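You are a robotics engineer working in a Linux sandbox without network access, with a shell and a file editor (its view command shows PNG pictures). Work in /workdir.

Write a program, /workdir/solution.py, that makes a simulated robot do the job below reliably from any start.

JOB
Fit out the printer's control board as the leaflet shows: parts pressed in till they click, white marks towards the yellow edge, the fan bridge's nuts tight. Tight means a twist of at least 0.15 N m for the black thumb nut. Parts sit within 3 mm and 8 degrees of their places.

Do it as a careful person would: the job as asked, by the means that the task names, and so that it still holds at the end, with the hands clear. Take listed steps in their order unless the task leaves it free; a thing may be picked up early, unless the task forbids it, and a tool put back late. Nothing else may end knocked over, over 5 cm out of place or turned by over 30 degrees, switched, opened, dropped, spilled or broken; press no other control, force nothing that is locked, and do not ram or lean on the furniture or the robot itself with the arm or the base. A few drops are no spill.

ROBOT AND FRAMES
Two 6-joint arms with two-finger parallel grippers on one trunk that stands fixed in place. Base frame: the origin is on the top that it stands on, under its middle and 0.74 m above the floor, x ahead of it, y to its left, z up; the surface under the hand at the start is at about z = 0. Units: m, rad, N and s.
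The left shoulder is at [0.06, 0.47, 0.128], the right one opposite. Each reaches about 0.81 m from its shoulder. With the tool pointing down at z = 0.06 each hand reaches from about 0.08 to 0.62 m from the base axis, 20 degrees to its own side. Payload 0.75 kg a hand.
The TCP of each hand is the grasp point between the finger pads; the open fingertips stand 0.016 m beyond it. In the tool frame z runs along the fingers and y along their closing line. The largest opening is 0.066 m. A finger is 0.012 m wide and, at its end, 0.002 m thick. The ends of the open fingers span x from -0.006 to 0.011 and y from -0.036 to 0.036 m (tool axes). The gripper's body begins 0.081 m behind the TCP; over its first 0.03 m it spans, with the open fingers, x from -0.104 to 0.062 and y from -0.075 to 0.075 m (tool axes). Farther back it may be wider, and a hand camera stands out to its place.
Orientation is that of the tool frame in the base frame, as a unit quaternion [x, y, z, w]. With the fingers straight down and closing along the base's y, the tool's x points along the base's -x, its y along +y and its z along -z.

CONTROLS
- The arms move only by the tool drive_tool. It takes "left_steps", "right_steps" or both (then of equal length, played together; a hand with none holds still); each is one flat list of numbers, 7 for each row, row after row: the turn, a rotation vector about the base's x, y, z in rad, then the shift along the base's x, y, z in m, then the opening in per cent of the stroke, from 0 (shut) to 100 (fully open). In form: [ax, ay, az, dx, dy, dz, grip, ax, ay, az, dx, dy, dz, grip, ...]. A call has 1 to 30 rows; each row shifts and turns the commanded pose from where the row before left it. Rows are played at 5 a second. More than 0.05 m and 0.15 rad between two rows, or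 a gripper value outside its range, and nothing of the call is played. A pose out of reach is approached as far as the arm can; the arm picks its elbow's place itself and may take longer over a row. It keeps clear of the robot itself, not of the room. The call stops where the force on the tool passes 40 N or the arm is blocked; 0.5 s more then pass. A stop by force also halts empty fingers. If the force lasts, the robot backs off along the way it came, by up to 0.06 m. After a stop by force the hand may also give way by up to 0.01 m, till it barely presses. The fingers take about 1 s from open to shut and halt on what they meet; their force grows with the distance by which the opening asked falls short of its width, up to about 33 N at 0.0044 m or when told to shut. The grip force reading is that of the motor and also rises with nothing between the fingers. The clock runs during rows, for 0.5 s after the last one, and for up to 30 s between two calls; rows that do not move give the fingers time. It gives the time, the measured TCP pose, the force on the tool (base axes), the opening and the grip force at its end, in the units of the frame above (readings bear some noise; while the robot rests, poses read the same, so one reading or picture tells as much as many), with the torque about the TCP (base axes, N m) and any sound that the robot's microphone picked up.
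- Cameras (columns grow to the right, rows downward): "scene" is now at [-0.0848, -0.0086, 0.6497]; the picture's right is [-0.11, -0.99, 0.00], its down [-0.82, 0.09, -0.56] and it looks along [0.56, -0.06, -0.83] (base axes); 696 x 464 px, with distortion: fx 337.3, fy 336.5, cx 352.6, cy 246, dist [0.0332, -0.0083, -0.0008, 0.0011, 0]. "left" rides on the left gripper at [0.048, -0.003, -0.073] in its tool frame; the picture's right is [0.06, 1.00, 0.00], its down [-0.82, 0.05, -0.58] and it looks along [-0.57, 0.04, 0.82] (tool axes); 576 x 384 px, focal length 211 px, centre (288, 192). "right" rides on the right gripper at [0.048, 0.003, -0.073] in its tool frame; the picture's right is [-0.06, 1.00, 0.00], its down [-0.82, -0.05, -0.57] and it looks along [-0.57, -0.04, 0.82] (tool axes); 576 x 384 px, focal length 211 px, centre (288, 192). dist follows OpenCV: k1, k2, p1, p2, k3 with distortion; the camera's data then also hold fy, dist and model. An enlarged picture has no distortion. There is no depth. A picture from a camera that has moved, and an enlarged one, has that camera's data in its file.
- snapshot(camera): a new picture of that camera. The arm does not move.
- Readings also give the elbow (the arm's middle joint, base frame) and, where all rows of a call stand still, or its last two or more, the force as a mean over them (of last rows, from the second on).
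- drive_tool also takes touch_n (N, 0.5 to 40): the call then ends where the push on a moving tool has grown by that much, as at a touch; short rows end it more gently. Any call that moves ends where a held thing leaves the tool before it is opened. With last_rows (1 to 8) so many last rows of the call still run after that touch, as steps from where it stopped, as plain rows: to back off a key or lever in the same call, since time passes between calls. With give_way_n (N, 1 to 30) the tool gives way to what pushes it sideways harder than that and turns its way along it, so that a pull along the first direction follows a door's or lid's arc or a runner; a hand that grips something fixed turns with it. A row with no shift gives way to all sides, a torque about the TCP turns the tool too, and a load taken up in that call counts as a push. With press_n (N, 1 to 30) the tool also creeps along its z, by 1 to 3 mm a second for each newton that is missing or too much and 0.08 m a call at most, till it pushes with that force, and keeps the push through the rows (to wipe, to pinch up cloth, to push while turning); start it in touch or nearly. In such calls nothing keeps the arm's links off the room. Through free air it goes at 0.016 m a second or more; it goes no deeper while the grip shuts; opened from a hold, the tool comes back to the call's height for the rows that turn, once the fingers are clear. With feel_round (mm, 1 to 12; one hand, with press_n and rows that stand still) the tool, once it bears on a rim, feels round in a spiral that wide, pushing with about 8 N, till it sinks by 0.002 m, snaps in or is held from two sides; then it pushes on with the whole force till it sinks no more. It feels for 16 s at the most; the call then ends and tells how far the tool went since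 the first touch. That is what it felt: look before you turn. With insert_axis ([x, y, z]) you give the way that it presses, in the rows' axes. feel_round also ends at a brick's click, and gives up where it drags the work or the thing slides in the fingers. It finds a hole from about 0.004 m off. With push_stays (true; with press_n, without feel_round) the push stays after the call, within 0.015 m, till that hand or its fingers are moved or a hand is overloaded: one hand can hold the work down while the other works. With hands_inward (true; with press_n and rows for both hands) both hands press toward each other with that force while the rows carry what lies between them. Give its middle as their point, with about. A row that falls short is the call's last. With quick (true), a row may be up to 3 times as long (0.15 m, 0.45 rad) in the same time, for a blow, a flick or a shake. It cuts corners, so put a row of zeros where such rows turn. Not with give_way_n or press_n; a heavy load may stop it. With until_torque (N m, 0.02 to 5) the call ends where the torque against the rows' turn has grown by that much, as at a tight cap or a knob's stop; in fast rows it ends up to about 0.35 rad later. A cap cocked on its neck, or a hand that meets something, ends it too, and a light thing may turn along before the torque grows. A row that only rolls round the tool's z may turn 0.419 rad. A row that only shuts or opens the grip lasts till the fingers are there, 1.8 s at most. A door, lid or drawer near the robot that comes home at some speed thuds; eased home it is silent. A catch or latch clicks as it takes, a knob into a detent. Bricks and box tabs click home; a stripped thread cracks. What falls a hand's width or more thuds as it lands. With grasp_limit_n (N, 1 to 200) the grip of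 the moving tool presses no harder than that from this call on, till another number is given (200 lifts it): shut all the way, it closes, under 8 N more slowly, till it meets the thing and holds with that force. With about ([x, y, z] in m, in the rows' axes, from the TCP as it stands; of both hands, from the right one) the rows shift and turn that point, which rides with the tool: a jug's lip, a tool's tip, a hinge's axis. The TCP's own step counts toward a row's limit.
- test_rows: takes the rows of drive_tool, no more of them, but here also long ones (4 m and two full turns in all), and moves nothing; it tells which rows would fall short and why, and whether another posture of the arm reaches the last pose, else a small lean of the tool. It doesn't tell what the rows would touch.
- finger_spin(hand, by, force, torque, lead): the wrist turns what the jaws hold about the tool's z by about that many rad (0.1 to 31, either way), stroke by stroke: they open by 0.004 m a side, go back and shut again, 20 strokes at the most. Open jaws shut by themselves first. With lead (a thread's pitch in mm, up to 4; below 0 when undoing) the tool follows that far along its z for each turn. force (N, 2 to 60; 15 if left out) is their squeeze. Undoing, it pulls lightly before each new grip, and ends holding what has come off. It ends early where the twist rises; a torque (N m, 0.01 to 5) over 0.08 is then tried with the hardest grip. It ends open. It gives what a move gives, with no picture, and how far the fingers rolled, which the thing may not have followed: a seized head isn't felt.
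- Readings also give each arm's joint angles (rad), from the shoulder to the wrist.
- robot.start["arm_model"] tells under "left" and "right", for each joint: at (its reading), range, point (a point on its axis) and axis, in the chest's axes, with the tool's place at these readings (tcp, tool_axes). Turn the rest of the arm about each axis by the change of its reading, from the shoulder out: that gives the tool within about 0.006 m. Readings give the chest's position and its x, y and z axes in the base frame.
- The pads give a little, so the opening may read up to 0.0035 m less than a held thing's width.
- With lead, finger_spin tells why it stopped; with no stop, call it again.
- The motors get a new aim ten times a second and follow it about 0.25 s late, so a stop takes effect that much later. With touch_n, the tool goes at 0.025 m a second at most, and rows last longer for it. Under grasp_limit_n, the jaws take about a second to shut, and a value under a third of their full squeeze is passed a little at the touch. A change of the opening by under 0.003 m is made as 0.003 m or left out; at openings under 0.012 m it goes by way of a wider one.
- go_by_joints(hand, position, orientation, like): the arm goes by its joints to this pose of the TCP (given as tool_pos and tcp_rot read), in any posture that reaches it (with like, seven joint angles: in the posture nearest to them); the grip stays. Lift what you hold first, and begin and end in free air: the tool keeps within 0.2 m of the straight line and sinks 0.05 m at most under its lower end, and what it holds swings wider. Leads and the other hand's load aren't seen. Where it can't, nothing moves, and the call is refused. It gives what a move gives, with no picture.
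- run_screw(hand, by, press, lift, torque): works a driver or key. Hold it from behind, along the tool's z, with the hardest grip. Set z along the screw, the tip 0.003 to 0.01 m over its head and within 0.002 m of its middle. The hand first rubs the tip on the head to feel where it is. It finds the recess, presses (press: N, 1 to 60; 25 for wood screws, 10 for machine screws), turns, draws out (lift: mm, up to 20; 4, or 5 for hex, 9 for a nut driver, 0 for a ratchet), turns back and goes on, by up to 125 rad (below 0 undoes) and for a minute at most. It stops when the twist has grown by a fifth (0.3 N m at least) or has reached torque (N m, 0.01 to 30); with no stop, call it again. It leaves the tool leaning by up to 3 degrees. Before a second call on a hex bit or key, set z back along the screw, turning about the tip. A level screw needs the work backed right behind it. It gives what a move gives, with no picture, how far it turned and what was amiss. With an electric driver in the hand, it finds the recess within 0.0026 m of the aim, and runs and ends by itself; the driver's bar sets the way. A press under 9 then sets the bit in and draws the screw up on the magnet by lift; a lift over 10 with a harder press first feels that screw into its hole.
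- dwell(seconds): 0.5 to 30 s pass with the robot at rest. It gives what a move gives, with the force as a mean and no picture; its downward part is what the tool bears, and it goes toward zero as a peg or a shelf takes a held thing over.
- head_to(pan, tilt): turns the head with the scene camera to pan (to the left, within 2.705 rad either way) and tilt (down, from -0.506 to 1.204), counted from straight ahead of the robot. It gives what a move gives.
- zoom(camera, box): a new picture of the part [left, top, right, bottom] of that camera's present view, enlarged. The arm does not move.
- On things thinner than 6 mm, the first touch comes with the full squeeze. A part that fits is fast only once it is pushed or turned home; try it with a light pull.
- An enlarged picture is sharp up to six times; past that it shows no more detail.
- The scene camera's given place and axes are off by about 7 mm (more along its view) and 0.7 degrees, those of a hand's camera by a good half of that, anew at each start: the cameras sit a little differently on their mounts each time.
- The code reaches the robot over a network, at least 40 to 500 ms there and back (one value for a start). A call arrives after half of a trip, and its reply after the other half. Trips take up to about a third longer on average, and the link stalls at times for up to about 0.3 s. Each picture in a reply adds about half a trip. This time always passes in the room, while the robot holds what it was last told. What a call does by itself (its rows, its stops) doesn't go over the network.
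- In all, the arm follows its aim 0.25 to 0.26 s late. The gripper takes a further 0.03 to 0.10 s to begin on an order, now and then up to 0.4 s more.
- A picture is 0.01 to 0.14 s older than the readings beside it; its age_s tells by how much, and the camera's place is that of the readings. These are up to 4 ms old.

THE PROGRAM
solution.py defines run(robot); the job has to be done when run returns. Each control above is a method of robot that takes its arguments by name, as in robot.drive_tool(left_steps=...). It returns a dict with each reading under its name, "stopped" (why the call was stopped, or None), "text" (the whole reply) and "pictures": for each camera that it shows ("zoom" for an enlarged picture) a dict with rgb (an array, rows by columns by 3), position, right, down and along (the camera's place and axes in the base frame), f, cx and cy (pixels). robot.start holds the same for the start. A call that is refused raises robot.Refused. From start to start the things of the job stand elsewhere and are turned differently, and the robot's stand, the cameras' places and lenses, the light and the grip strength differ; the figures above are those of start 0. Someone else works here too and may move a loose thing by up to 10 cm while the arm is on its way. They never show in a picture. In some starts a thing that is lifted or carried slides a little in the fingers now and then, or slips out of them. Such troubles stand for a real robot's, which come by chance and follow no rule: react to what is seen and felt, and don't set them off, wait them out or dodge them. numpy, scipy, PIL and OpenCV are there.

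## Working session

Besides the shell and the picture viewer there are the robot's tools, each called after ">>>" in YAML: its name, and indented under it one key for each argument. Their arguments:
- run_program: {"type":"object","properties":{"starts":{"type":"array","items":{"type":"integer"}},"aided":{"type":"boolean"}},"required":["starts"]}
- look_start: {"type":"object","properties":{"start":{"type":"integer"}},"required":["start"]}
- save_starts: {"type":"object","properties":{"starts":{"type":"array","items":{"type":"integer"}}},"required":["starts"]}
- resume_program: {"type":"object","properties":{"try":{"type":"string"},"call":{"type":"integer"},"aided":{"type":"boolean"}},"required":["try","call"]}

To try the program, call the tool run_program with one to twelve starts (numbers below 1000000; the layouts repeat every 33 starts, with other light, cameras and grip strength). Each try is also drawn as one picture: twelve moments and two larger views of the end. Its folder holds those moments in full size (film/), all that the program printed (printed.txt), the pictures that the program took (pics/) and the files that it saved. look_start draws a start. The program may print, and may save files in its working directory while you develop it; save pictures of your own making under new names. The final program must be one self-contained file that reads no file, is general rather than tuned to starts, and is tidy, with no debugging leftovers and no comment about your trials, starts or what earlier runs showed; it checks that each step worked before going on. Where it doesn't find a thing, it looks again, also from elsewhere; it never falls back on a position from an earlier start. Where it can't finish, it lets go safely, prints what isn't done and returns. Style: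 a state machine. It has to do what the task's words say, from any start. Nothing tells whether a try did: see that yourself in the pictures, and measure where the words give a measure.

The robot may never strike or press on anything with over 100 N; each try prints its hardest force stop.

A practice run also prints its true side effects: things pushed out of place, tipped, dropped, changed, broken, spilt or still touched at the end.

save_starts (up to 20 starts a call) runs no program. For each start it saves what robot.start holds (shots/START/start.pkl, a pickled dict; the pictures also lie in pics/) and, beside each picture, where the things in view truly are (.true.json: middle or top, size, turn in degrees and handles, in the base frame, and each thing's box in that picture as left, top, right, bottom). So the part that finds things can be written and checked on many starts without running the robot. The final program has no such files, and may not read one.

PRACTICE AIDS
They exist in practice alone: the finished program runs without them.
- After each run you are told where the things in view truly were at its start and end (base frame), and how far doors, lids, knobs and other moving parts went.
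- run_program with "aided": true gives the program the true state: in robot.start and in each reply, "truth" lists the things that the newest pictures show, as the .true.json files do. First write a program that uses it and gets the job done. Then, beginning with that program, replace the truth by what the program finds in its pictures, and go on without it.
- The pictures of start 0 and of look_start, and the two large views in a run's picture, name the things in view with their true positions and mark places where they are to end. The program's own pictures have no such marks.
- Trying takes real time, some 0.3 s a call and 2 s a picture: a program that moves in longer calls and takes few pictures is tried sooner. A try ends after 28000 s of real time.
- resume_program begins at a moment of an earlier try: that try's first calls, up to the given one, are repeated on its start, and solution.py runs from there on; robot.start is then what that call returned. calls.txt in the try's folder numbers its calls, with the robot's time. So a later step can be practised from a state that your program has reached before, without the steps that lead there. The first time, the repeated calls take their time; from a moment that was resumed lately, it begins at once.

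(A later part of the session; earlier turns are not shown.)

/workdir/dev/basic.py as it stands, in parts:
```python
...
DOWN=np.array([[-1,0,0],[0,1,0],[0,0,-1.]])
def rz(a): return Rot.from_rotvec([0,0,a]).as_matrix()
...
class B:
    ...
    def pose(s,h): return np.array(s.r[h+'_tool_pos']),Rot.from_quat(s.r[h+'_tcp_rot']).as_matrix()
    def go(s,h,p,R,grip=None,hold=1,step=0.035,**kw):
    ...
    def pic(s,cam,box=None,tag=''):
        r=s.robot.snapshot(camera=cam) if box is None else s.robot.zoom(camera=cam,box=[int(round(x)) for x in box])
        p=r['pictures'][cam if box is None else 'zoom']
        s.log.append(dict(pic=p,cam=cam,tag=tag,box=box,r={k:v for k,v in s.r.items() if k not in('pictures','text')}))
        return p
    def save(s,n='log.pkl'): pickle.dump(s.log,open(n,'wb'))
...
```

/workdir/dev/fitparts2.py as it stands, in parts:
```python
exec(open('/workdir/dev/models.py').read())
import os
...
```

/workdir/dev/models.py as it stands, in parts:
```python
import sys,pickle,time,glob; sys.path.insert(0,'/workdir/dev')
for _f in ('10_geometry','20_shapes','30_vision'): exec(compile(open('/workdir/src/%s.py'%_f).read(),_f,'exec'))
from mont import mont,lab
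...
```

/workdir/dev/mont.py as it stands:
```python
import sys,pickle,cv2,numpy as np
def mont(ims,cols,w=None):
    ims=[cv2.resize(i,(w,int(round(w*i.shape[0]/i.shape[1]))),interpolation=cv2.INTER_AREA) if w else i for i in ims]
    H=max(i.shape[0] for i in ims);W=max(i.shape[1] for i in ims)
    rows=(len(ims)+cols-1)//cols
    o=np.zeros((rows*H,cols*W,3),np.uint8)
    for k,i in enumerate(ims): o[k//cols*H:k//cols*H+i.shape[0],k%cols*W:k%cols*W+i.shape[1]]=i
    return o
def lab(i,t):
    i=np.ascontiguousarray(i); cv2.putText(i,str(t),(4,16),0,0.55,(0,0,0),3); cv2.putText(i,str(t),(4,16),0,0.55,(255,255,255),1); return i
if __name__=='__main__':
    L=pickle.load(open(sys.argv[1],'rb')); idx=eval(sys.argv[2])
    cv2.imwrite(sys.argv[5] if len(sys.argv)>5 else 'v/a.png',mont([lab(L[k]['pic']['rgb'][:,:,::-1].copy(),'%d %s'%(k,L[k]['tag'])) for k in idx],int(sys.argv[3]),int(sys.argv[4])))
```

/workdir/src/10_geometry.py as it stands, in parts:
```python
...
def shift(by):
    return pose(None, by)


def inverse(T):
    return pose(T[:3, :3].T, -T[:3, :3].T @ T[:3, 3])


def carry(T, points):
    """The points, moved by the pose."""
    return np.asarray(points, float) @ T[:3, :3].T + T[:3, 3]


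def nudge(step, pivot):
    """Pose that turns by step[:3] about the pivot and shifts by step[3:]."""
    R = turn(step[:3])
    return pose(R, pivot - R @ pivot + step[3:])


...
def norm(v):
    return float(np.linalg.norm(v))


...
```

```bash
cd /workdir; python3 -c "
import pickle,numpy as np
np.set_printoptions(precision=4,suppress=True)
for s in (0,7):
  st=pickle.load(open('shots/%d/start.pkl'%s,'rb'))
  for h in ('left','right'):
    m=st['arm_model'][h]; print(h,m); print(st[h+'_tool_pos'],st[h+'_joint angles'])
  print(st['chest position'])
" | cut -c1-1500; cat runs/007_start0/calls.txt | head -20 | cut -c1-200
```

```text
left {'at': [0.6531, -0.1213, 0.0, 1.65649, 0.00052, 1.61949, 0.64926], 'range': [[-3.05433, 3.05433], [-1.81514, 1.22173], [0.0, 0.0], [0.03491, 3.10669], [-3.05433, 3.05433], [-1.8326, 2.19911], [-3.05433, 3.05433]], 'point': [[0.06, 0.47, -0.048], [0.06, 0.47, 0.0], [0.06, 0.47, 0.0], [0.0781, 0.4561, 0.305], [0.2369, 0.3347, 0.3121], [0.3163, 0.274, 0.3157], [0.3151, 0.2748, 0.2109]], 'axis': [[0.0, 0.0, -1.0], [0.6076, 0.7942, 0.0], [0.0, 0.0, 0.0], [0.6076, 0.7942, 0.0], [-0.7937, 0.6072, -0.0355], [0.6076, 0.7942, -0.0005], [0.0108, -0.0077, 0.9999]], 'slides': [False, False, False, False, False, False, False], 'tcp': [0.3142, 0.2755, 0.116], 'tool_axes': [[-0.9999, 0.0029, 0.0101], [0.003, 1.0, 0.0076], [-0.01, 0.0077, -0.9999]]}
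[0.3142, 0.2754, 0.244] [0.653, -0.12, 0.0, 1.656, 0.0, 1.62, 0.649]
right {'at': [0.94998, 0.55222, 0.0, 0.7182, 0.0007, 1.88967, 0.94457], 'range': [[-3.05433, 3.05433], [-1.81514, 1.22173], [0.0, 0.0], [0.03491, 3.10669], [-3.05433, 3.05433], [-1.8326, 2.19911], [-3.05433, 3.05433]], 'point': [[0.06, -0.47, -0.048], [0.06, -0.47, 0.0], [0.06, -0.47, 0.0], [0.181, -0.3008, 0.2242], [0.2922, -0.1454, 0.2834], [0.3478, -0.0677, 0.313], [0.3466, -0.0692, 0.2083]], 'axis': [[0.0, 0.0, 1.0], [-0.8134, 0.5818, 0.0], [0.0, 0.0, 0.0], [-0.8134, 0.5818, 0.0], [0.5557, 0.7769, 0.2959], [-0.8135, 0.5816, 0.0006], [-0.0113, -0.0147, -0.9998]], 'slides': [False, False, False, False, False, False, False], 'tcp': [0.3456, -0.0706, 0.1133], 'tool_axes': [[-0.9999, -0.0047, 0.0106], [-0.0048, 0.9999, -0.0146], [-0.0105, -0.0147, -0.9998]]}
[0.3457, -0.0705, 0.2413] [0.949, 0.552, 0.0, 0.717, 0.0, 1.89, 0.944]
[-0.0, 0.0002, 0.1279]
left {'at': [0.85661, -0.03142, 0.0, 1.38806, 0.00157, 1.80031, 0.85521], 'range': [[-3.05433, 3.05433], [-1.81514, 1.22173], [0.0, 0.0], [0.03491, 3.10669], [-3.05433, 3.05433], [-1.8326, 2.19911], [-3.05433, 3.05433]], 'point': [[0.06, 0.47, -0.048], [0.06, 0.47, 0.0], [0.06, 0.47, 0.0], [0.0928, 0.4321, 0.3018], [0.2208, 0.2844, 0.3442], [0.2848, 0.2106, 0.3655], [0.2837, 0.2117, 0.2607]], 'axis': [[0.0, 0.0, -1.0], [0.7557, 0.655, 0.0], [0.0, 0.0, 0.0], [0.7557, 0.655, 0.0], [-0.64, 0.7384, -0.2124], [0.7559, 0.6547, -0.0015], [0.0113, -0.0107, 0.9999]], 'slides': [False, False, False, False, False, False, False], 'tcp': [0.2827, 0.2127, 0.1658], 'tool_axes': [[-0.9999, 0.0009, 0.0105], [0.001, 0.9999, 0.0107], [-0.0105, 0.0107, -0.9999]]}
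[0.2827, 0.2127, 0.2938] [0.857, -0.031, 0.0, 1.388, 0.002, 1.799, 0.855]
right {'at': [0.96464, 0.68033, 0.0, 0.48834, 0.00332, 1.99002, 0.96011], 'range': [[-3.05433, 3.05433], [-1.81514, 1.22173], [0.0, 0.0], [0.03491, 3.10669], [-3.05433, 3.05433], [-1.8326, 2.19911], [-3.05433, 3.05433]], 'point': [[0.06, -0.47, -0.048], [0.06, -0.47, 0.0], [0.06, -0.47, 0.0], [0.1939, -0.2768, 0.1958], [0.2988, -0.1256, 0.274], [0.3512, -0.05, 0.3132], [0.3499, -0.0513, 0.2084]], 'axis': [[0.0, 0.0, 1.0], [-0.8218, 0.5697, 0.0], [0.0, 0.0, 0.0], [-0.8218, 0.5697, 0.0], [0.5243, 0.7563, 0.3913], [-0.8226, 0.5686, 0.0031], [-0.0123, -0.0124, -0.9998]], 'slides': [False, False, False, False, False, False, False], 'tcp': [0.3488, -0.0524, 0.1134], 'tool_axes': [[-0.9999, -0.0049, 0.0116], [-0.0051, 0.9999, -0.0123], [-0.0115, -0.0124, -0.9999]]}
[0.3489, -0.0525, 0.2413] [0.965, 0.681, 0.0, 0.489, 0.003, 1.99, 0.96]
[0.0, -0.0001, 0.1279]
1 1.9 s drive_tool
2 4.8 s drive_tool
3 5.2 s snapshot
4 5.6 s zoom
5 9.2 s drive_tool
6 9.5 s snapshot
7 9.9 s zoom
8 11.8 s drive_tool
9 12.1 s snapshot
10 12.5 s zoom
11 15.1 s drive_tool
12 15.5 s snapshot
13 16.0 s zoom
14 18.5 s drive_tool
15 18.8 s snapshot
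16 19.5 s zoom
17 21.4 s drive_tool
18 21.7 s snapshot
19 22.1 s zoom
20 24.4 s drive_tool
```

```bash
cd /workdir; cat > solution.py <<'EOF'
import sys; sys.path.insert(0,'/workdir/dev')
from basic import *
def fr(z,y):
    z=np.array(z,float); z/=np.linalg.norm(z); x=np.cross(y,z); x/=np.linalg.norm(x); return np.c_[x,np.cross(z,x),z]
def proj(p,P):
    c=(np.array(P)-p['position'])@np.c_[p['right'],p['down'],p['along']]
    return np.array([p['f']*c[0]/c[2]+p['cx'],p['f']*c[1]/c[2]+p['cy']])
def run(robot):
    b=B(robot); p0=robot.start['pictures']['scene']
    def zoom(P,w,tag):
        u=proj(p0,P); b.pic('scene',[u[0]-w,u[1]-w/1.5,u[0]+w,u[1]+w/1.5],tag=tag)
    def gj(h,p,R):
        try:
            b.r=robot.go_by_joints(hand=h,position=list(map(float,p)),orientation=[float(x) for x in Rot.from_matrix(R).as_quat()]); b.cmd[h]=(np.array(p),R)
            print('gj',b.r['clock'],b.r['stopped'],b.r[h+'_joint angles'],b.pose(h)[0]-p)
        except robot.Refused as e: print('refused',e)
    b.go('right',[0.35,-0.07,0.3],DOWN); b.go('right',[0.38,-0.5,0.3],DOWN)
    for g in (100,60,30,15,0):
        b.go('left',*b.cmd['left'],grip=g,hold=6); b.pic('left',tag='own%d'%g); b.pic('left',[144,96,432,288],tag='own%d'%g)
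        b.go('right',*b.cmd['right'],grip=g,hold=6); b.pic('right',[144,96,432,288],tag='own%d'%g)
        print(g,b.r['left_opening'],b.r['right_opening'])
    P=np.array([0.28,0.0,0.30]); los=P-p0['position']; los/=np.linalg.norm(los)
    b.go('left',[0.3,0.25,0.35],DOWN,grip=30)
    for k in range(4):
        R=fr([0,-1,0],los)@rz(k*np.pi/2)
        gj('left',P,R); zoom(P-R[:,2]*0.03,58,'roll%d'%k); zoom(P-R[:,2]*0.1,170,'roll%d'%k)
        if k==1:
            for g in (100,0,30):
                b.go('left',*b.cmd['left'],grip=g,hold=6); zoom(P-R[:,2]*0.03,70,'open%d'%g)
    # two hands together
    P=np.array([0.25,0,0.25]); zl=np.array([0,-1,-0.8]); zr=np.array([0,1,-0.8])
    RL=fr(zl,[1,0,0]); 
    if RL[1,0]>0: RL=RL@rz(np.pi)
    RR=fr(zr,[0,0,1])
    gj('left',P,RL); b.go('right',*b.cmd['right'],grip=50); gj('right',P-0.09*RR[:,2],RR)
    for d in (0.06,0.045,0.035,0.028,0.021,0.014):
        r=b.go('right',P-d*RR[:,2],RR,hold=2); print(d,r['stopped'],b.pose('right')[0]-b.cmd['right'][0],r['right_wrist_force'],r['left_wrist_force'],r['text'][:200].replace('\n','|'))
        zoom(P+[0,0,0.03],90,'meet%g'%d); b.pic('right',tag='meet%g'%d)
    print(robot.test_rows(right_steps=[0,0,0]+list(map(float,RR[:,2]*0.03))+[50])['text'][:600])
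    b.go('right',P-0.09*RR[:,2],RR)
    b.save()
EOF
```

```text
(no output)
```

>>> run_program:
  starts: [0]

```text
start 0: the program ran to its end; ended at 85 s after 69 calls; force stops 0; side effects: none; picture: runs/009_start0/film.png
truly, at the start (base frame, m): fan bridge middle [0.385, 0.245, 0.016], turned -90.0 degrees; blue driver module middle [0.255, 0.2, 0.016], turned -123.0 degrees; blue driver module middle [0.261, 0.388, 0.012], turned 67.0 degrees; gold driver module middle [0.259, 0.14, 0.016], turned -19.0 degrees; gold driver module middle [0.334, 0.378, 0.012], turned 90.0 degrees; red driver module middle [0.333, 0.262, 0.016], turned 0.0 degrees; processor module middle [0.265, 0.274, 0.015], turned 78.0 degrees; wireless module middle [0.446, 0.289, 0.009], turned 135.0 degrees; plug-in relay middle [0.082, 0.29, 0.008], turned -135.0 degrees; plug-in relay middle [0.082, 0.13, 0.008], turned 13.0 degrees; red fuse middle [0.152, -0.218, 0.011], turned 135.0 degrees; blue fuse middle [0.232, -0.191, 0.011], turned -176.0 degrees; yellow fuse middle [0.285, -0.245, 0.011], turned -3.0 degrees; green terminal block middle [0.316, -0.367, 0.015], turned -116.0 degrees; green terminal block middle [0.155, -0.313, 0.015], turned -96.0 degrees; orange terminal block middle [0.091, -0.132, 0.007], turned 165.0 degrees
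truly, at the end (base frame, m): fan bridge middle [0.385, 0.245, 0.016], turned -90.0 degrees; blue driver module middle [0.255, 0.2, 0.016], turned -123.0 degrees; blue driver module middle [0.261, 0.388, 0.012], turned 67.0 degrees; gold driver module middle [0.259, 0.14, 0.016], turned -19.0 degrees; gold driver module middle [0.334, 0.378, 0.012], turned 90.0 degrees; red driver module middle [0.333, 0.262, 0.016], turned 0.0 degrees; processor module middle [0.265, 0.274, 0.015], turned 78.0 degrees; wireless module middle [0.446, 0.289, 0.009], turned 135.0 degrees; plug-in relay middle [0.082, 0.29, 0.008], turned -135.0 degrees; plug-in relay middle [0.082, 0.13, 0.008], turned 13.0 degrees; red fuse middle [0.152, -0.218, 0.011], turned 135.0 degrees; blue fuse middle [0.232, -0.191, 0.011], turned -176.0 degrees; yellow fuse middle [0.285, -0.245, 0.011], turned -3.0 degrees; green terminal block middle [0.316, -0.367, 0.015], turned -116.0 degrees; green terminal block middle [0.155, -0.313, 0.015], turned -96.0 degrees; orange terminal block middle [0.091, -0.132, 0.007], turned 165.0 degrees
100 0.066 0.066
60 0.0399 0.0399
30 0.0201 0.0201
15 0.01 0.01
0 0.0 0.0
gj 41.3 None [0.883, 0.058, 0.0, 1.948, 2.035, 0.798, -1.431] [-0.0001  0.0006 -0.0029]
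gj 44.3 None [0.887, 0.059, 0.0, 1.95, 2.035, 0.785, -2.995] [ 0.0002 -0.0002 -0.0053]
gj 59.4 None [0.887, 0.061, 0.0, 1.95, 2.039, 0.787, 1.702] [ 0.0004 -0.0006 -0.0066]
gj 62.5 None [0.888, 0.063, 0.0, 1.95, 2.032, 0.784, 0.152] [ 0.0002 -0.0006 -0.0082]
gj 65.8 None [1.025, 0.059, 0.0, 1.717, 0.682, 0.707, 2.22] [-0.0005  0.0015 -0.0168]
gj 69.6 None [0.906, -0.145, 0.0, 1.747, 0.654, 0.906, 0.668] [ 0.0029  0.0015 -0.0113]
0.06 None [-0.0009 -0.0013 -0.0063] [-1.2, -2.0, -0.3] [0.0, 0.5, -1.5] clock: 71.0|left_tool_pos: [0.2499, 0.0011, 0.2349]|left_tcp_rot: [0.642, -0.641, 0.291, 0.303]|left_wrist_force: [0.0, 0.5, -1.5]|left_mean force: [0.33, 0.12, -0.97]|left_torque: [0.02, 0.04, -0.04]
0.045 None [-0.0003 -0.0028 -0.0088] [-1.5, -3.5, -0.8] [0.1, 0.5, -0.6] clock: 73.3|left_tool_pos: [0.2499, 0.001, 0.2355]|left_tcp_rot: [0.642, -0.641, 0.292, 0.303]|left_wrist_force: [0.1, 0.5, -0.6]|left_mean force: [0.23, -0.43, -0.9]|left_torque: [0.01, 0.02, -0.03]|
0.035 None [-0.0005 -0.0031 -0.0104] [-1.8, -3.1, -1.4] [-0.4, 0.6, -1.9] clock: 75.7|left_tool_pos: [0.2499, 0.0009, 0.236]|left_tcp_rot: [0.642, -0.641, 0.293, 0.303]|left_wrist_force: [-0.4, 0.6, -1.9]|left_mean force: [0.27, -0.1, -0.94]|left_torque: [0.01, 0.06, -0.06]
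0.028 None [-0.0007 -0.0039 -0.0101] [-1.9, -2.2, -0.9] [-0.3, -0.5, -1.2] clock: 78.0|left_tool_pos: [0.2501, 0.0009, 0.2366]|left_tcp_rot: [0.641, -0.641, 0.293, 0.303]|left_wrist_force: [-0.3, -0.5, -1.2]|left_mean force: [0.22, -0.41, -0.7]|left_torque: [0.03, 0.03, -0.0
0.021 None [ 0.0001 -0.0037 -0.0104] [-2.8, -3.2, -0.6] [0.3, -0.6, -0.9] clock: 80.2|left_tool_pos: [0.2501, 0.0008, 0.237]|left_tcp_rot: [0.642, -0.641, 0.294, 0.303]|left_wrist_force: [0.3, -0.6, -0.9]|left_mean force: [0.35, -0.38, -1.11]|left_torque: [-0.03, 0.02, -0.0
0.014 None [ 0.0045 -0.0061 -0.0071] [-1.4, -8.0, 1.4] [-0.4, 3.1, -2.9] clock: 82.5|left_tool_pos: [0.2542, 0.0029, 0.2365]|left_tcp_rot: [0.645, -0.638, 0.293, 0.301]|left_wrist_force: [-0.4, 3.1, -2.9]|left_mean force: [0.41, 3.85, -2.43]|left_torque: [-0.02, 0.01, 0.1]
every row is in reach
```

```bash
cd /workdir; python3 dev/mont.py runs/009_start0/log.pkl "[15,16,17,18,22,23,19,20,21]" 3 520 v/a.png; python3 dev/mont.py runs/009_start0/log.pkl "[0,1,2,6,7,8,12,13,14]" 3 480 v/b.png
```

```text
(no output)
```

View /workdir/v/a.png

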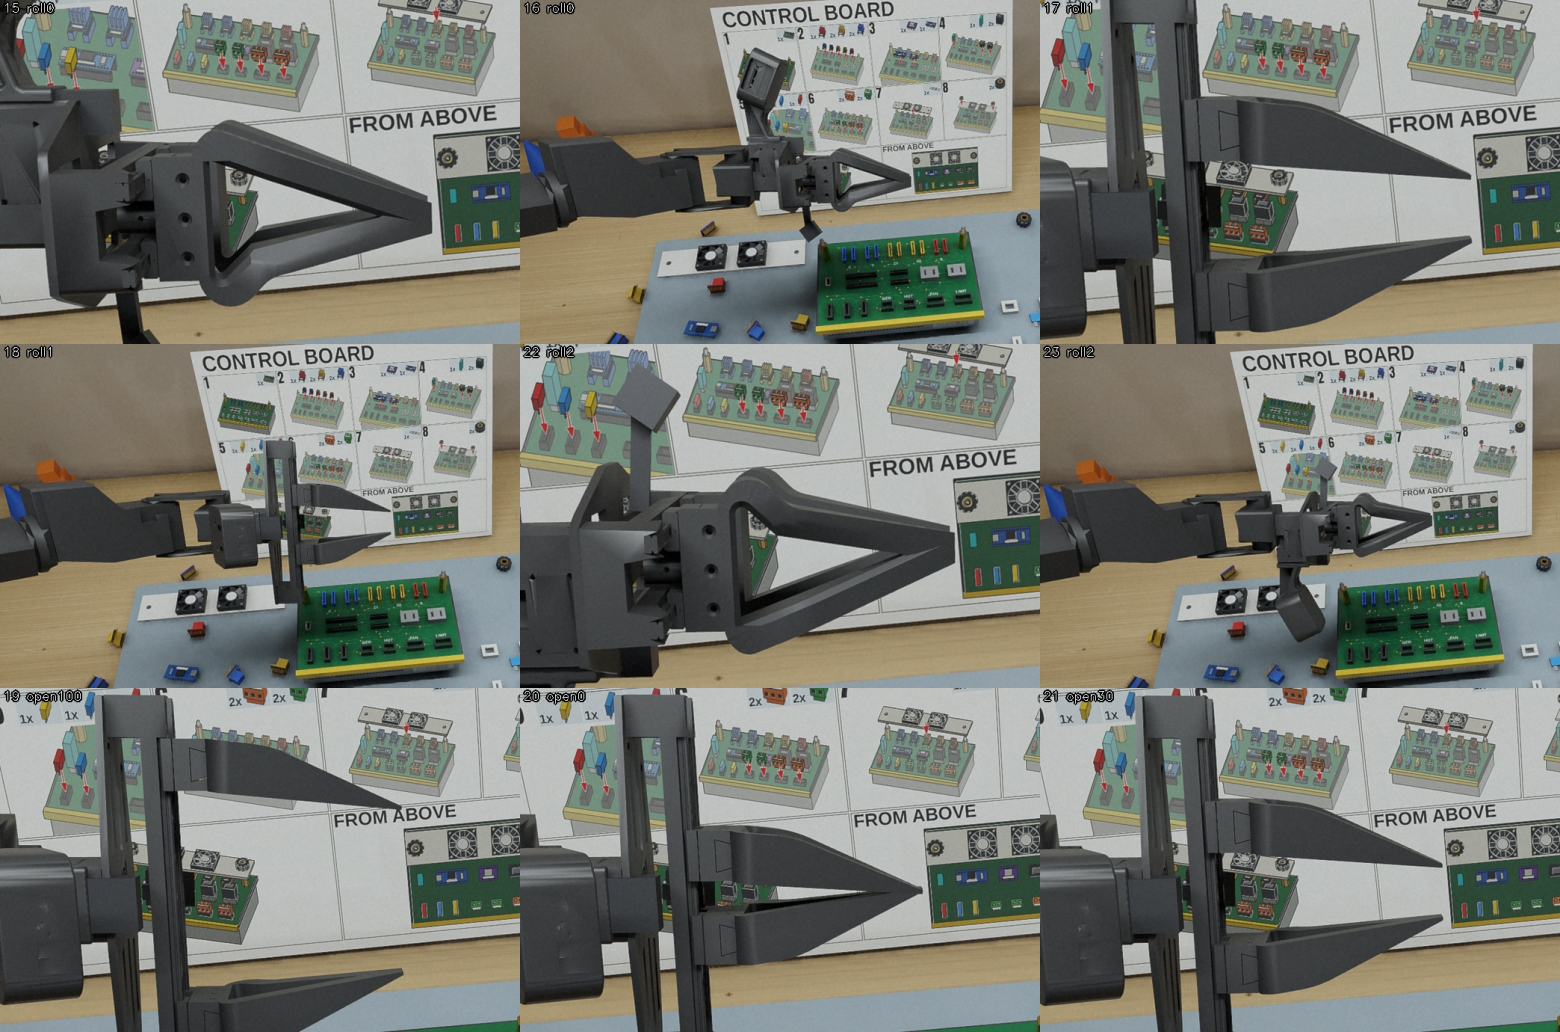

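View /workdir/v/b.png

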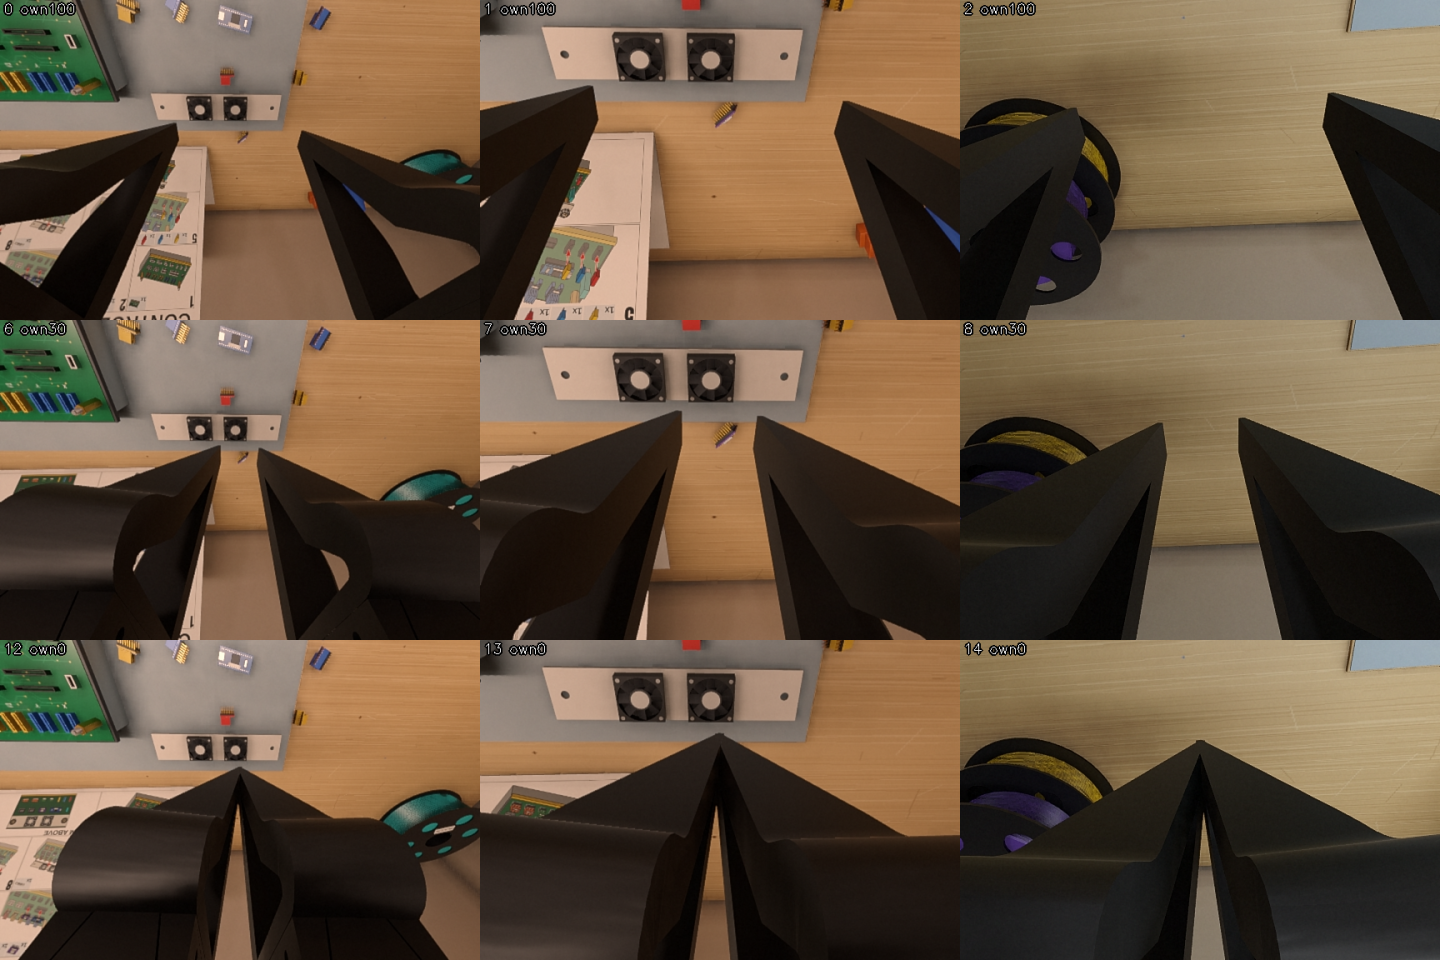

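```bash
cd /workdir; python3 dev/mont.py runs/009_start0/log.pkl "[28,29,34,35,36,37]" 2 640 v/a.png; python3 -c "
import pickle,cv2
L=pickle.load(open('runs/009_start0/log.pkl','rb'))
import numpy as np
o=np.vstack([np.hstack([L[k]['pic']['rgb'] for k in ks]) for ks in((15,17),(22,24))])
o=(255*(o/255.)**0.6).astype('u1')
cv2.imwrite('v/b.png',o[:,:,::-1])
for k in (15,17,22,24): print(L[k]['pic']['f'], np.linalg.norm(L[k]['pic']['position']-np.array(L[k]['r']['left_tool_pos'])))
"
```

```text
1990.7 0.507363272222182
1990.7 0.5092352697918714
1990.7 0.5102790707054328
1990.7 0.5112547408093152
```

View /workdir/v/a.png

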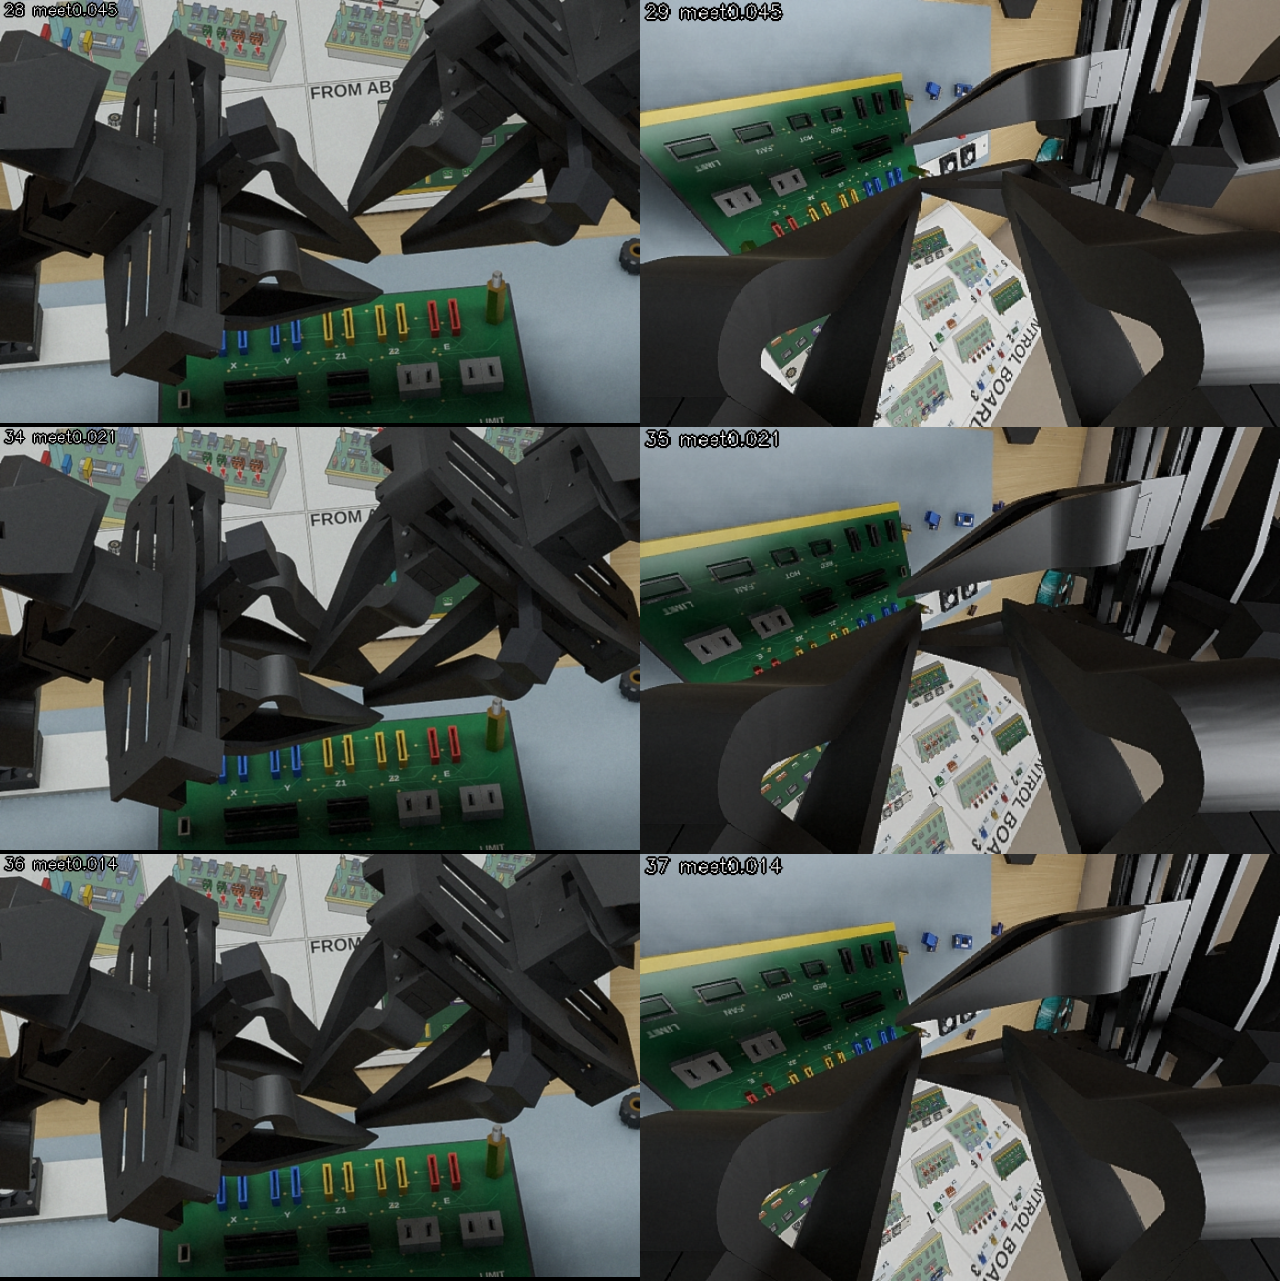

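View /workdir/v/b.png

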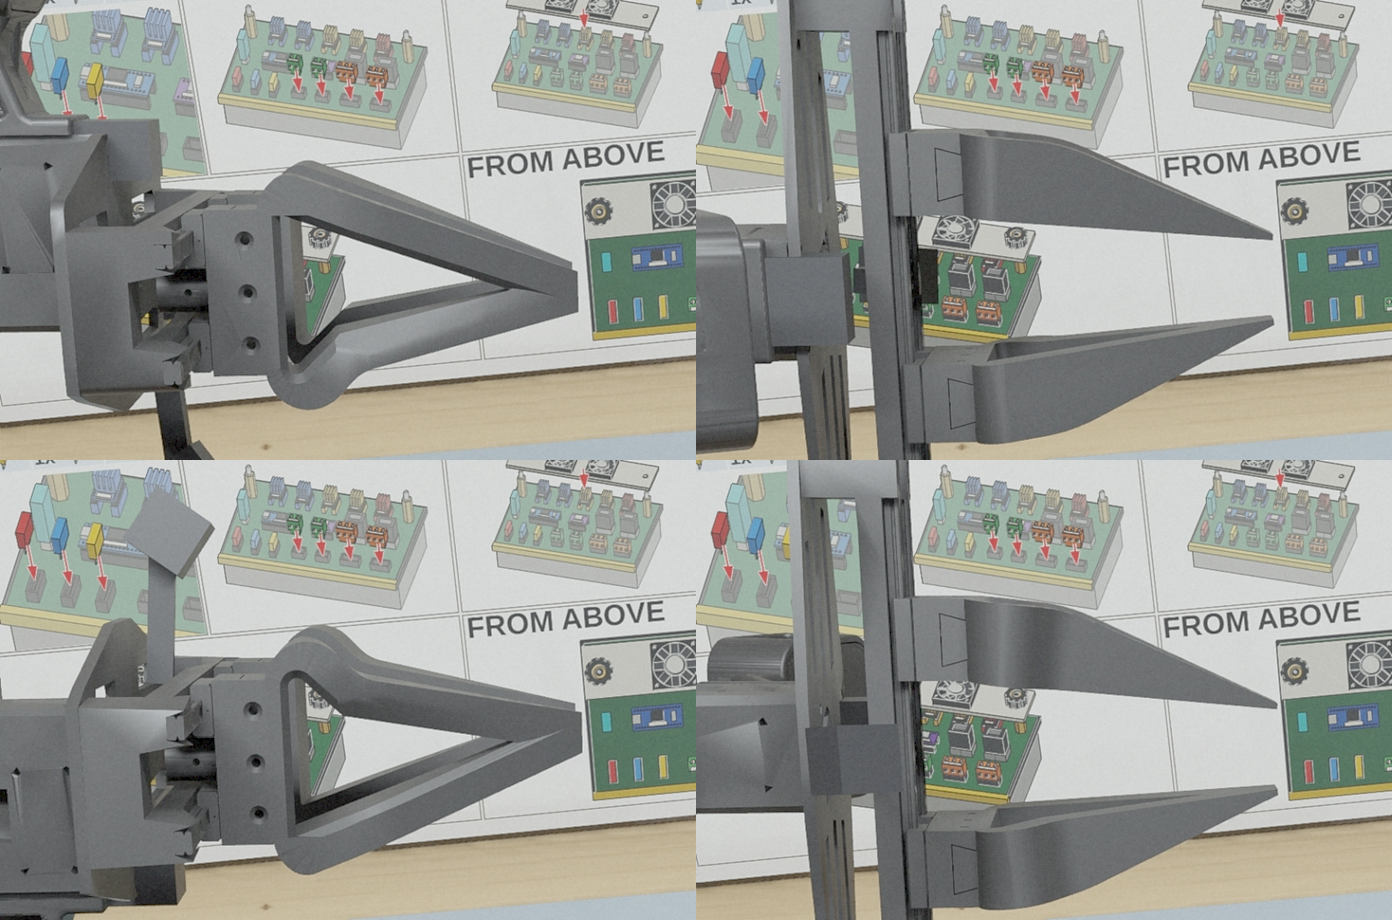

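```bash
cd /workdir; cat dev/fitboard3.py dev/fitboard4.py; python3 -c "
import pickle
x=pickle.load(open('v/board4.pkl','rb')); print(type(x),len(x)); print([type(a) for a in x])
L=pickle.load(open('runs/007_start0/log.pkl','rb')); p=L[3]['pic']; print({k:v for k,v in p.items() if k!='rgb'}); print(L[3]['r'])
"
```

```text
exec(open('/workdir/dev/models.py').read())
m=Shape(board(BP),2.0); data=[]; ims=[]
for run,st in [('007',0)]+[('008',s) for s in(1,2,3,5,10,14)]:
    L=pickle.load(open(f'runs/{run}_start{st}/log.pkl','rb')); wh=whites(st)
    P=Picture.of(L[1]['pic'],wh['scene'])
    hue=colour_maps(P.rgb)[COLOURS.index('board')]>0.5
    _,lb,stt,ce=cv2.connectedComponentsWithStats(cv2.morphologyEx(hue.astype('u1'),cv2.MORPH_CLOSE,np.ones((9,9)))); d=P.camera[:3,:3]@P.ray(ce[1+stt[1:,4].argmax()])
    W=shift(P.camera[:3,3]+d*(64-P.camera[2,3])/d[2]); t0=time.time()
    f=Matcher(P,m,None).track(inverse(P.camera)@W,doubt(0.02,8)); W=P.camera@f.pose
    print(st,wh,'%.2f %.2f %.2fs'%(f.edges,f.colour,time.time()-t0),W[:3,3],turn_vector(W[:3,:3])/DEG)
    data.append((st,'scene',P,f.pose,L[1]['r'])); W=shift(W[:3,3])
    for k,l in enumerate(L):
        if l['tag']=='board' and l['cam']!='scene' and l['box']:
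            P=Picture.of(l['pic'],wh[l['cam']]); t0=time.time()
            f=Matcher(P,m,None).track(inverse(P.camera)@W,doubt(0.035,10),tries=4,enough=0.5); D=gap(P.camera,W@inverse(f.pose))
            print('  ',k,l['cam'],'%.2f %.2f %.2fs'%(f.edges,f.colour,time.time()-t0),D[:3]/DEG,D[3:])
            data.append((st,l['cam'],P,f.pose,l['r'])); ims.append(lab(draw(m,P,f.pose),'%d/%d'%(st,k)))
cv2.imwrite('v/b.png',mont(ims,8,240))
pickle.dump([(a,b,(P.rgb,P.focal,P.centre,P.camera),T,r) for a,b,P,T,r in data],open('v/board3.pkl','wb'))
exec(open('/workdir/dev/models.py').read())
D=pickle.load(open('v/board3.pkl','rb'))
pics=[Picture(*d[2]) for d in D]; Ts=[d[3] for d in D]
free=[k for k in BP if k not in('dP','pX')]; p=BP
for rad in (4,2.5,2):
    p,Ts=bundle(board,p,free,pics,Ts,2.5,rad,3,rad==2)
m=Shape(board(p),2.0)
pickle.dump((p,Ts),open('v/board4.pkl','wb'))
cv2.imwrite('v/b.png',mont([draw(m,pics[i],Ts[i],1.5) for i in (5,8)],2))
<class 'tuple'> 2
[<class 'dict'>, <class 'list'>]
{'position': array([ 0.1842, -0.0007,  0.2119]), 'right': array([ 0.0632,  0.998 , -0.0021]), 'down': array([ 0.814 , -0.0503,  0.5786]), 'along': array([ 0.5773, -0.0383, -0.8156]), 'f': 422.4, 'cx': 288.0, 'cy': 192.0, 'age_s': 0.041}
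{'stopped': None, 'clock': 9.2, 'left_tool_pos': [0.2523, 0.3992, 0.2509], 'left_tcp_rot': [-0.001, 1.0, -0.001, -0.001], 'left_wrist_force': [1.3, -1.1, 0.4], 'left_torque': [0.0, -0.08, -0.01], 'left_opening': 0.066, 'left_finger_force': 0.1, 'left_joint angles': [0.349, -0.506, 0.0, 1.972, 0.002, 1.677, 0.351], 'left_elbow': [-0.028, 0.5021, 0.4191], 'right_tool_pos': [0.232, -0.0046, 0.1386], 'right_tcp_rot': [0.0, 1.0, -0.002, 0.003], 'right_wrist_force': [-2.0, -5.3, -2.0], 'right_torque': [0.07, -0.01, 0.02], 'right_opening': 0.066, 'right_finger_force': 0.1, 'right_joint angles': [1.218, 0.506, 0.0, 1.143, -0.005, 1.494, 1.22], 'right_elbow': [0.1279, -0.2851, 0.362], "right joints allow a turn about the tool's z of": [1.745, -4.189], 'chest position': [-0.0, 0.0002, 0.1279], 'chest axes': [[1.0, 0.0, 0.0], [0.0, 1.0, 0.0], [0.0, 0.0, 1.0]], 'head pan, tilt': [-0.113, 0.976]}
```

```bash
cd /workdir; cat > src/40_kinematics.py <<'EOF'
# ---------------------------------------------------------------------------------------------
# Kinematics
# ---------------------------------------------------------------------------------------------

SHOULDERS = {"left": np.array([60.0, 470.0, 128.0]), "right": np.array([60.0, -470.0, 128.0])}
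UPPER_ARM, UPPER_BEND, FOREARM, WRIST_TO_TCP = 305.85, 0.196, 300.0, 199.7
# Joints: waist, shoulder, elbow, forearm roll, wrist pitch, wrist roll. The wrist never passes straight.
JOINT_LOW = np.array([-2.6, -1.6, 0.25, -2.9, 0.3, -2.9])
JOINT_HIGH = np.array([2.6, 1.15, 2.95, 2.9, 2.1, 2.9])
JOINT_AXES = (2, 1, 1, 2, 1, 2)
DOWN = np.diag([-1.0, 1.0, -1.0])


def spin(axis, angle):
    """Rotation matrices about one of the three axes, for an array of angles."""
    angle = np.asarray(angle, float)
    R = np.zeros(angle.shape + (3, 3))
    a, b = (axis + 1) % 3, (axis + 2) % 3
    R[..., axis, axis] = 1
    R[..., a, a] = R[..., b, b] = np.cos(angle)
    R[..., b, a] = np.sin(angle)
    R[..., a, b] = -R[..., b, a]
    return R


def links(hand, joints):
    """Poses of the six links, each at its joint, and of the tool; for an array of postures."""
    joints = np.asarray(joints, float)
    T = np.broadcast_to(shift(SHOULDERS[hand]), joints.shape[:-1] + (4, 4))
    lengths = {2: UPPER_ARM * np.array([np.sin(UPPER_BEND), 0, np.cos(UPPER_BEND)]), 3: FOREARM * Z}
    chain = []
    for k, axis in enumerate(JOINT_AXES):
        step = np.broadcast_to(shift(lengths.get(k, 0)), T.shape).copy()
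        step[..., :3, :3] = spin(axis, joints[..., k])
        T = T @ step
        chain.append(T)
    return chain + [T @ shift(WRIST_TO_TCP * Z)]


def forward(hand, joints):
    return links(hand, joints)[-1]


def backward(hand, T):
    """Joints for an array of tool poses; an arm that would have to be longer is stretched straight."""
    R = T[..., :3, :3]
    wrist = T[..., :3, 3] - WRIST_TO_TCP * R[..., 2] - SHOULDERS[hand]
    out, span = np.hypot(wrist[..., 0], wrist[..., 1]), np.linalg.norm(wrist, axis=-1)
    waist = np.arctan2(wrist[..., 1], wrist[..., 0])
    bend = np.arccos(np.clip((span ** 2 - UPPER_ARM ** 2 - FOREARM ** 2) / (2 * UPPER_ARM * FOREARM), -1, 1))
    lean = np.arctan2(out, wrist[..., 2]) - np.arctan2(FOREARM * np.sin(bend), UPPER_ARM + FOREARM * np.cos(bend))
    W = np.swapaxes(spin(2, waist) @ spin(1, lean + bend), -1, -2) @ R
    return np.stack([waist, lean - UPPER_BEND, bend + UPPER_BEND, np.arctan2(W[..., 1, 2], W[..., 0, 2]),
                     np.arccos(np.clip(W[..., 2, 2], -1, 1)), np.arctan2(W[..., 2, 1], -W[..., 2, 0])], -1)


def leeway(joints):
    """How far the joint nearest to its limit is from it; below zero, the posture is out of range."""
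    return np.minimum(joints - JOINT_LOW, JOINT_HIGH - joints).min(-1)
EOF
sed -i "s/for _f in ('10_geometry','20_shapes','30_vision')/for _f in ('10_geometry','20_shapes','30_vision','40_kinematics')/" dev/models.py
cat > dev/cal1.py <<'EOF'
exec(open('/workdir/dev/models.py').read())
from scipy.optimize import least_squares
D=pickle.load(open('v/board3.pkl','rb')); p,Ts=pickle.load(open('v/board4.pkl','rb'))
def tool(r,h): return pose(Rotation.from_quat(r[h+'_tcp_rot']).as_matrix(),1000*np.array(r[h+'_tool_pos']))
def loads(h,q):
    ch=links(h,q); masses=[(2,(0,0,0),0.9),(2,(0,0,150),0.75),(4,(0,0,40),0.25),(5,(-8,0,110),0.65)]
    out=[]
    for k,ax in enumerate(JOINT_AXES):
        t=0
        for l,c,m in masses:
            if l>=k: t+=np.cross(carry(ch[l],c)-ch[k][:3,3],[0,0,-9.81e-3*m])@ch[k][:3,ax]
        out.append(t)
    return np.array(out)
S=[]
for (st,h,P,_,r),T in zip(D,Ts):
    if st==0 and h!='scene':
        t=tool(r,h); q=backward(h,t); C=inverse(t)@P[3]
        S.append((h,q,C,T,loads(h,q)))
        qq=np.array(r[h+'_joint angles'])[[0,1,3,4,5,6]]*([1]*6 if h=='right' else [-1,1,1,-1,1,-1])
        print(h,q,np.abs(q-qq).max().round(3),C[:3,3],loads(h,q))
W0=D[0][2][3]@Ts[0]; print(W0[:3,3])
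def res(x,use):
    W=nudge(np.r_[0,0,x[0],x[1:4]],W0[:3,3])@shift(W0[:3,3]); out=[]
    for h,q,C,T,tau in S:
        o=4+12*(h=='left'); 
        cam=forward(h,q+x[o:o+6]+use*x[28:34]*tau)@C@nudge(x[o+6:o+12],np.zeros(3))
        g=gap(cam,W@inverse(T)); out.append(np.r_[g[:3]/DEG/0.2,g[3:]/0.7])
    return np.array(out)
pr=np.r_[0.05,20,20,20,([0.05]*6+[0.008]*3+[4]*3)*2,[0.05]*6]
for use in (0,1):
    f=least_squares(lambda x:np.r_[res(x,use).ravel(),x/pr],np.zeros(34),x_scale=pr,loss='soft_l1'); x=f.x; R=res(x,use)*np.r_[[.2]*3,[.7]*3]
    print('use',use,'rms',np.sqrt((R**2).mean(0)),'board',x[0]/DEG,W0[:3,3]+x[1:4])
    for o in(4,16): print(' off',x[o:o+6]/DEG,'cam',x[o+6:o+9]/DEG,x[o+9:o+12])
    print(' sag deg/Nm',x[28:]/DEG)
print(R)
EOF
python3 dev/cal1.py
```

```text
right [ 1.22  0.51  1.14 -0.01  1.49  1.22] 0.002 [ 47.36   3.61 -73.6 ] [ 0.    8.7   3.76  0.05  0.02 -0.  ]
right [1.02 0.77 0.67 0.35 1.9  1.1 ] 0.002 [ 47.83   3.04 -73.39] [ 0.    9.88  3.58 -0.22 -0.12 -0.  ]
right [1.08 0.8  0.65 0.11 2.01 0.32] 0.001 [ 47.68   2.8  -73.42] [ 0.    9.93  3.52 -0.06 -0.2   0.  ]
right [ 1.04  0.47  1.28  0.02  1.42 -0.53] 0.002 [ 47.89   3.01 -73.27] [ 0.    8.44  3.7  -0.04  0.01  0.  ]
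right [ 0.9   0.17  1.82  0.36  0.87 -0.92] 0.003 [ 47.67   2.88 -73.44] [ 0.    6.43  3.71 -0.23  0.22  0.  ]
right [ 1.12  0.92  0.39 -0.15  2.17 -0.51] 0.004 [ 48.16   2.75 -73.69] [ 0.   10.27  3.4   0.08 -0.22  0.  ]
right [ 1.07  0.66  0.9  -0.15  1.66 -1.44] 0.002 [ 47.93   3.29 -73.59] [ 0.    9.46  3.7   0.07 -0.05  0.  ]
right [ 1.38  0.34  1.65 -0.49  1.11  1.58] 0.001 [ 47.68   2.56 -73.22] [0.   7.4  3.52 0.35 0.   0.  ]
right [1.1  0.43 1.39 0.14 1.38 1.08] 0.001 [ 48.06   2.87 -73.38] [ 0.    8.1   3.6  -0.06 -0.03  0.  ]
right [1.07 0.48 1.27 0.15 1.37 1.84] 0.001 [ 47.69   3.03 -73.34] [ 0.    8.47  3.71 -0.06  0.01 -0.  ]
left [-1.21  0.52  1.14  0.    1.49 -1.21] 0.002 [ 47.26  -3.33 -71.42] [ 0.    8.77  3.75 -0.05  0.01  0.  ]
left [-1.01  0.79  0.64 -0.35  1.91 -1.11] 0.001 [ 47.03  -3.08 -71.71] [ 0.    9.97  3.58  0.21 -0.12  0.  ]
left [-1.08  0.8   0.67 -0.09  1.99 -0.31] 0.002 [ 46.97  -3.04 -71.74] [ 0.    9.94  3.53  0.06 -0.2   0.  ]
left [-1.04  0.48  1.29 -0.01  1.41  0.52] 0.002 [ 47.76  -2.95 -71.65] [ 0.    8.48  3.69  0.03  0.02 -0.  ]
left [-0.89  0.18  1.83 -0.35  0.87  0.89] 0.001 [ 48.64  -2.86 -71.75] [ 0.    6.47  3.64  0.22  0.2  -0.  ]
left [-1.13  0.94  0.37  0.17  2.17  0.51] 0.002 [ 46.92  -2.79 -72.33] [ 0.   10.33  3.4  -0.09 -0.21 -0.  ]
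left [-1.06  0.66  0.92  0.15  1.63  1.44] 0.002 [ 47.59  -2.62 -71.83] [ 0.    9.48  3.7  -0.07 -0.05 -0.  ]
left [-1.37  0.35  1.64  0.49  1.11 -1.59] 0.001 [ 48.38  -2.79 -71.57] [ 0.    7.5   3.51 -0.35 -0.   -0.  ]
left [-1.1   0.46  1.37 -0.14  1.4  -1.08] 0.001 [ 47.49  -3.03 -71.64] [ 0.    8.24  3.59  0.06 -0.04  0.  ]
left [-1.07  0.49  1.25 -0.15  1.38 -1.84] 0.002 [ 47.77  -3.21 -71.37] [0.   8.57 3.7  0.06 0.   0.  ]
[301.35  -1.29  64.4 ]
use 0 rms [0.1  0.15 1.11 0.99 1.04 0.5 ] board -2.795689821769322 [296.4   -3.34  60.82]
 off [ 0.34  0.54 -0.07 -1.58 -1.63  1.06] cam [ 0.3  -0.06 -0.01] [ 0.21 -2.22  2.58]
 off [-1.7   0.83 -0.69  4.05 -2.    0.5 ] cam [ 0.31 -0.02 -0.  ] [ 0.69 -0.04  1.52]
 sag deg/Nm [0. 0. 0. 0. 0. 0.]
use 1 rms [0.07 0.11 1.08 0.99 1.02 0.31] board -2.808841476302933 [298.58  -3.36  58.86]
 off [ 0.14  1.42  0.   -1.6  -1.87  0.96] cam [ 0.29 -0.04  0.01] [-0.12 -1.76  2.49]
 off [-1.49  1.7  -0.52  4.07 -2.34  0.69] cam [ 0.3  -0.01  0.01] [0.84 0.43 1.15]
 sag deg/Nm [-0.   -0.06 -0.05 -0.53 -0.83 -0.17]
[[-0.1  -0.15 -2.44  1.4   1.49 -0.35]
 [-0.04  0.12 -2.16  1.99 -1.35  0.2 ]
 [-0.09  0.15 -2.32  0.68 -1.55  0.39]
 [-0.02 -0.04 -2.37 -2.26 -3.24 -0.09]
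 [ 0.   -0.04  0.08 -1.04  0.34 -0.04]
 [ 0.11 -0.03  0.51 -0.23  0.44 -0.1 ]
 [-0.03  0.05  0.41  0.48  1.44  0.13]
 [ 0.09 -0.01 -0.    0.56 -0.01 -0.47]
 [-0.02 -0.    0.51 -0.67  0.34  0.06]
 [ 0.1  -0.05  0.56 -1.64  0.41  0.27]
 [ 0.04 -0.23  0.36  0.06  0.38 -0.83]
 [-0.05  0.08  0.19  0.68 -0.22  0.31]
 [ 0.09  0.03  0.26  0.46 -0.12  0.27]
 [ 0.03 -0.08  0.28 -0.11  0.71 -0.02]
 [-0.01 -0.28 -0.53 -0.2  -0.11  0.1 ]
 [-0.03  0.09 -0.15 -0.21 -0.35 -0.2 ]
 [ 0.04  0.09 -0.13  0.08 -0.24  0.01]
 [ 0.05  0.03  0.32  0.95 -0.09 -0.49]
 [-0.03  0.01 -0.1  -0.75 -0.35  0.17]
 [-0.14 -0.09 -0.18 -1.06 -0.08  0.32]]
```

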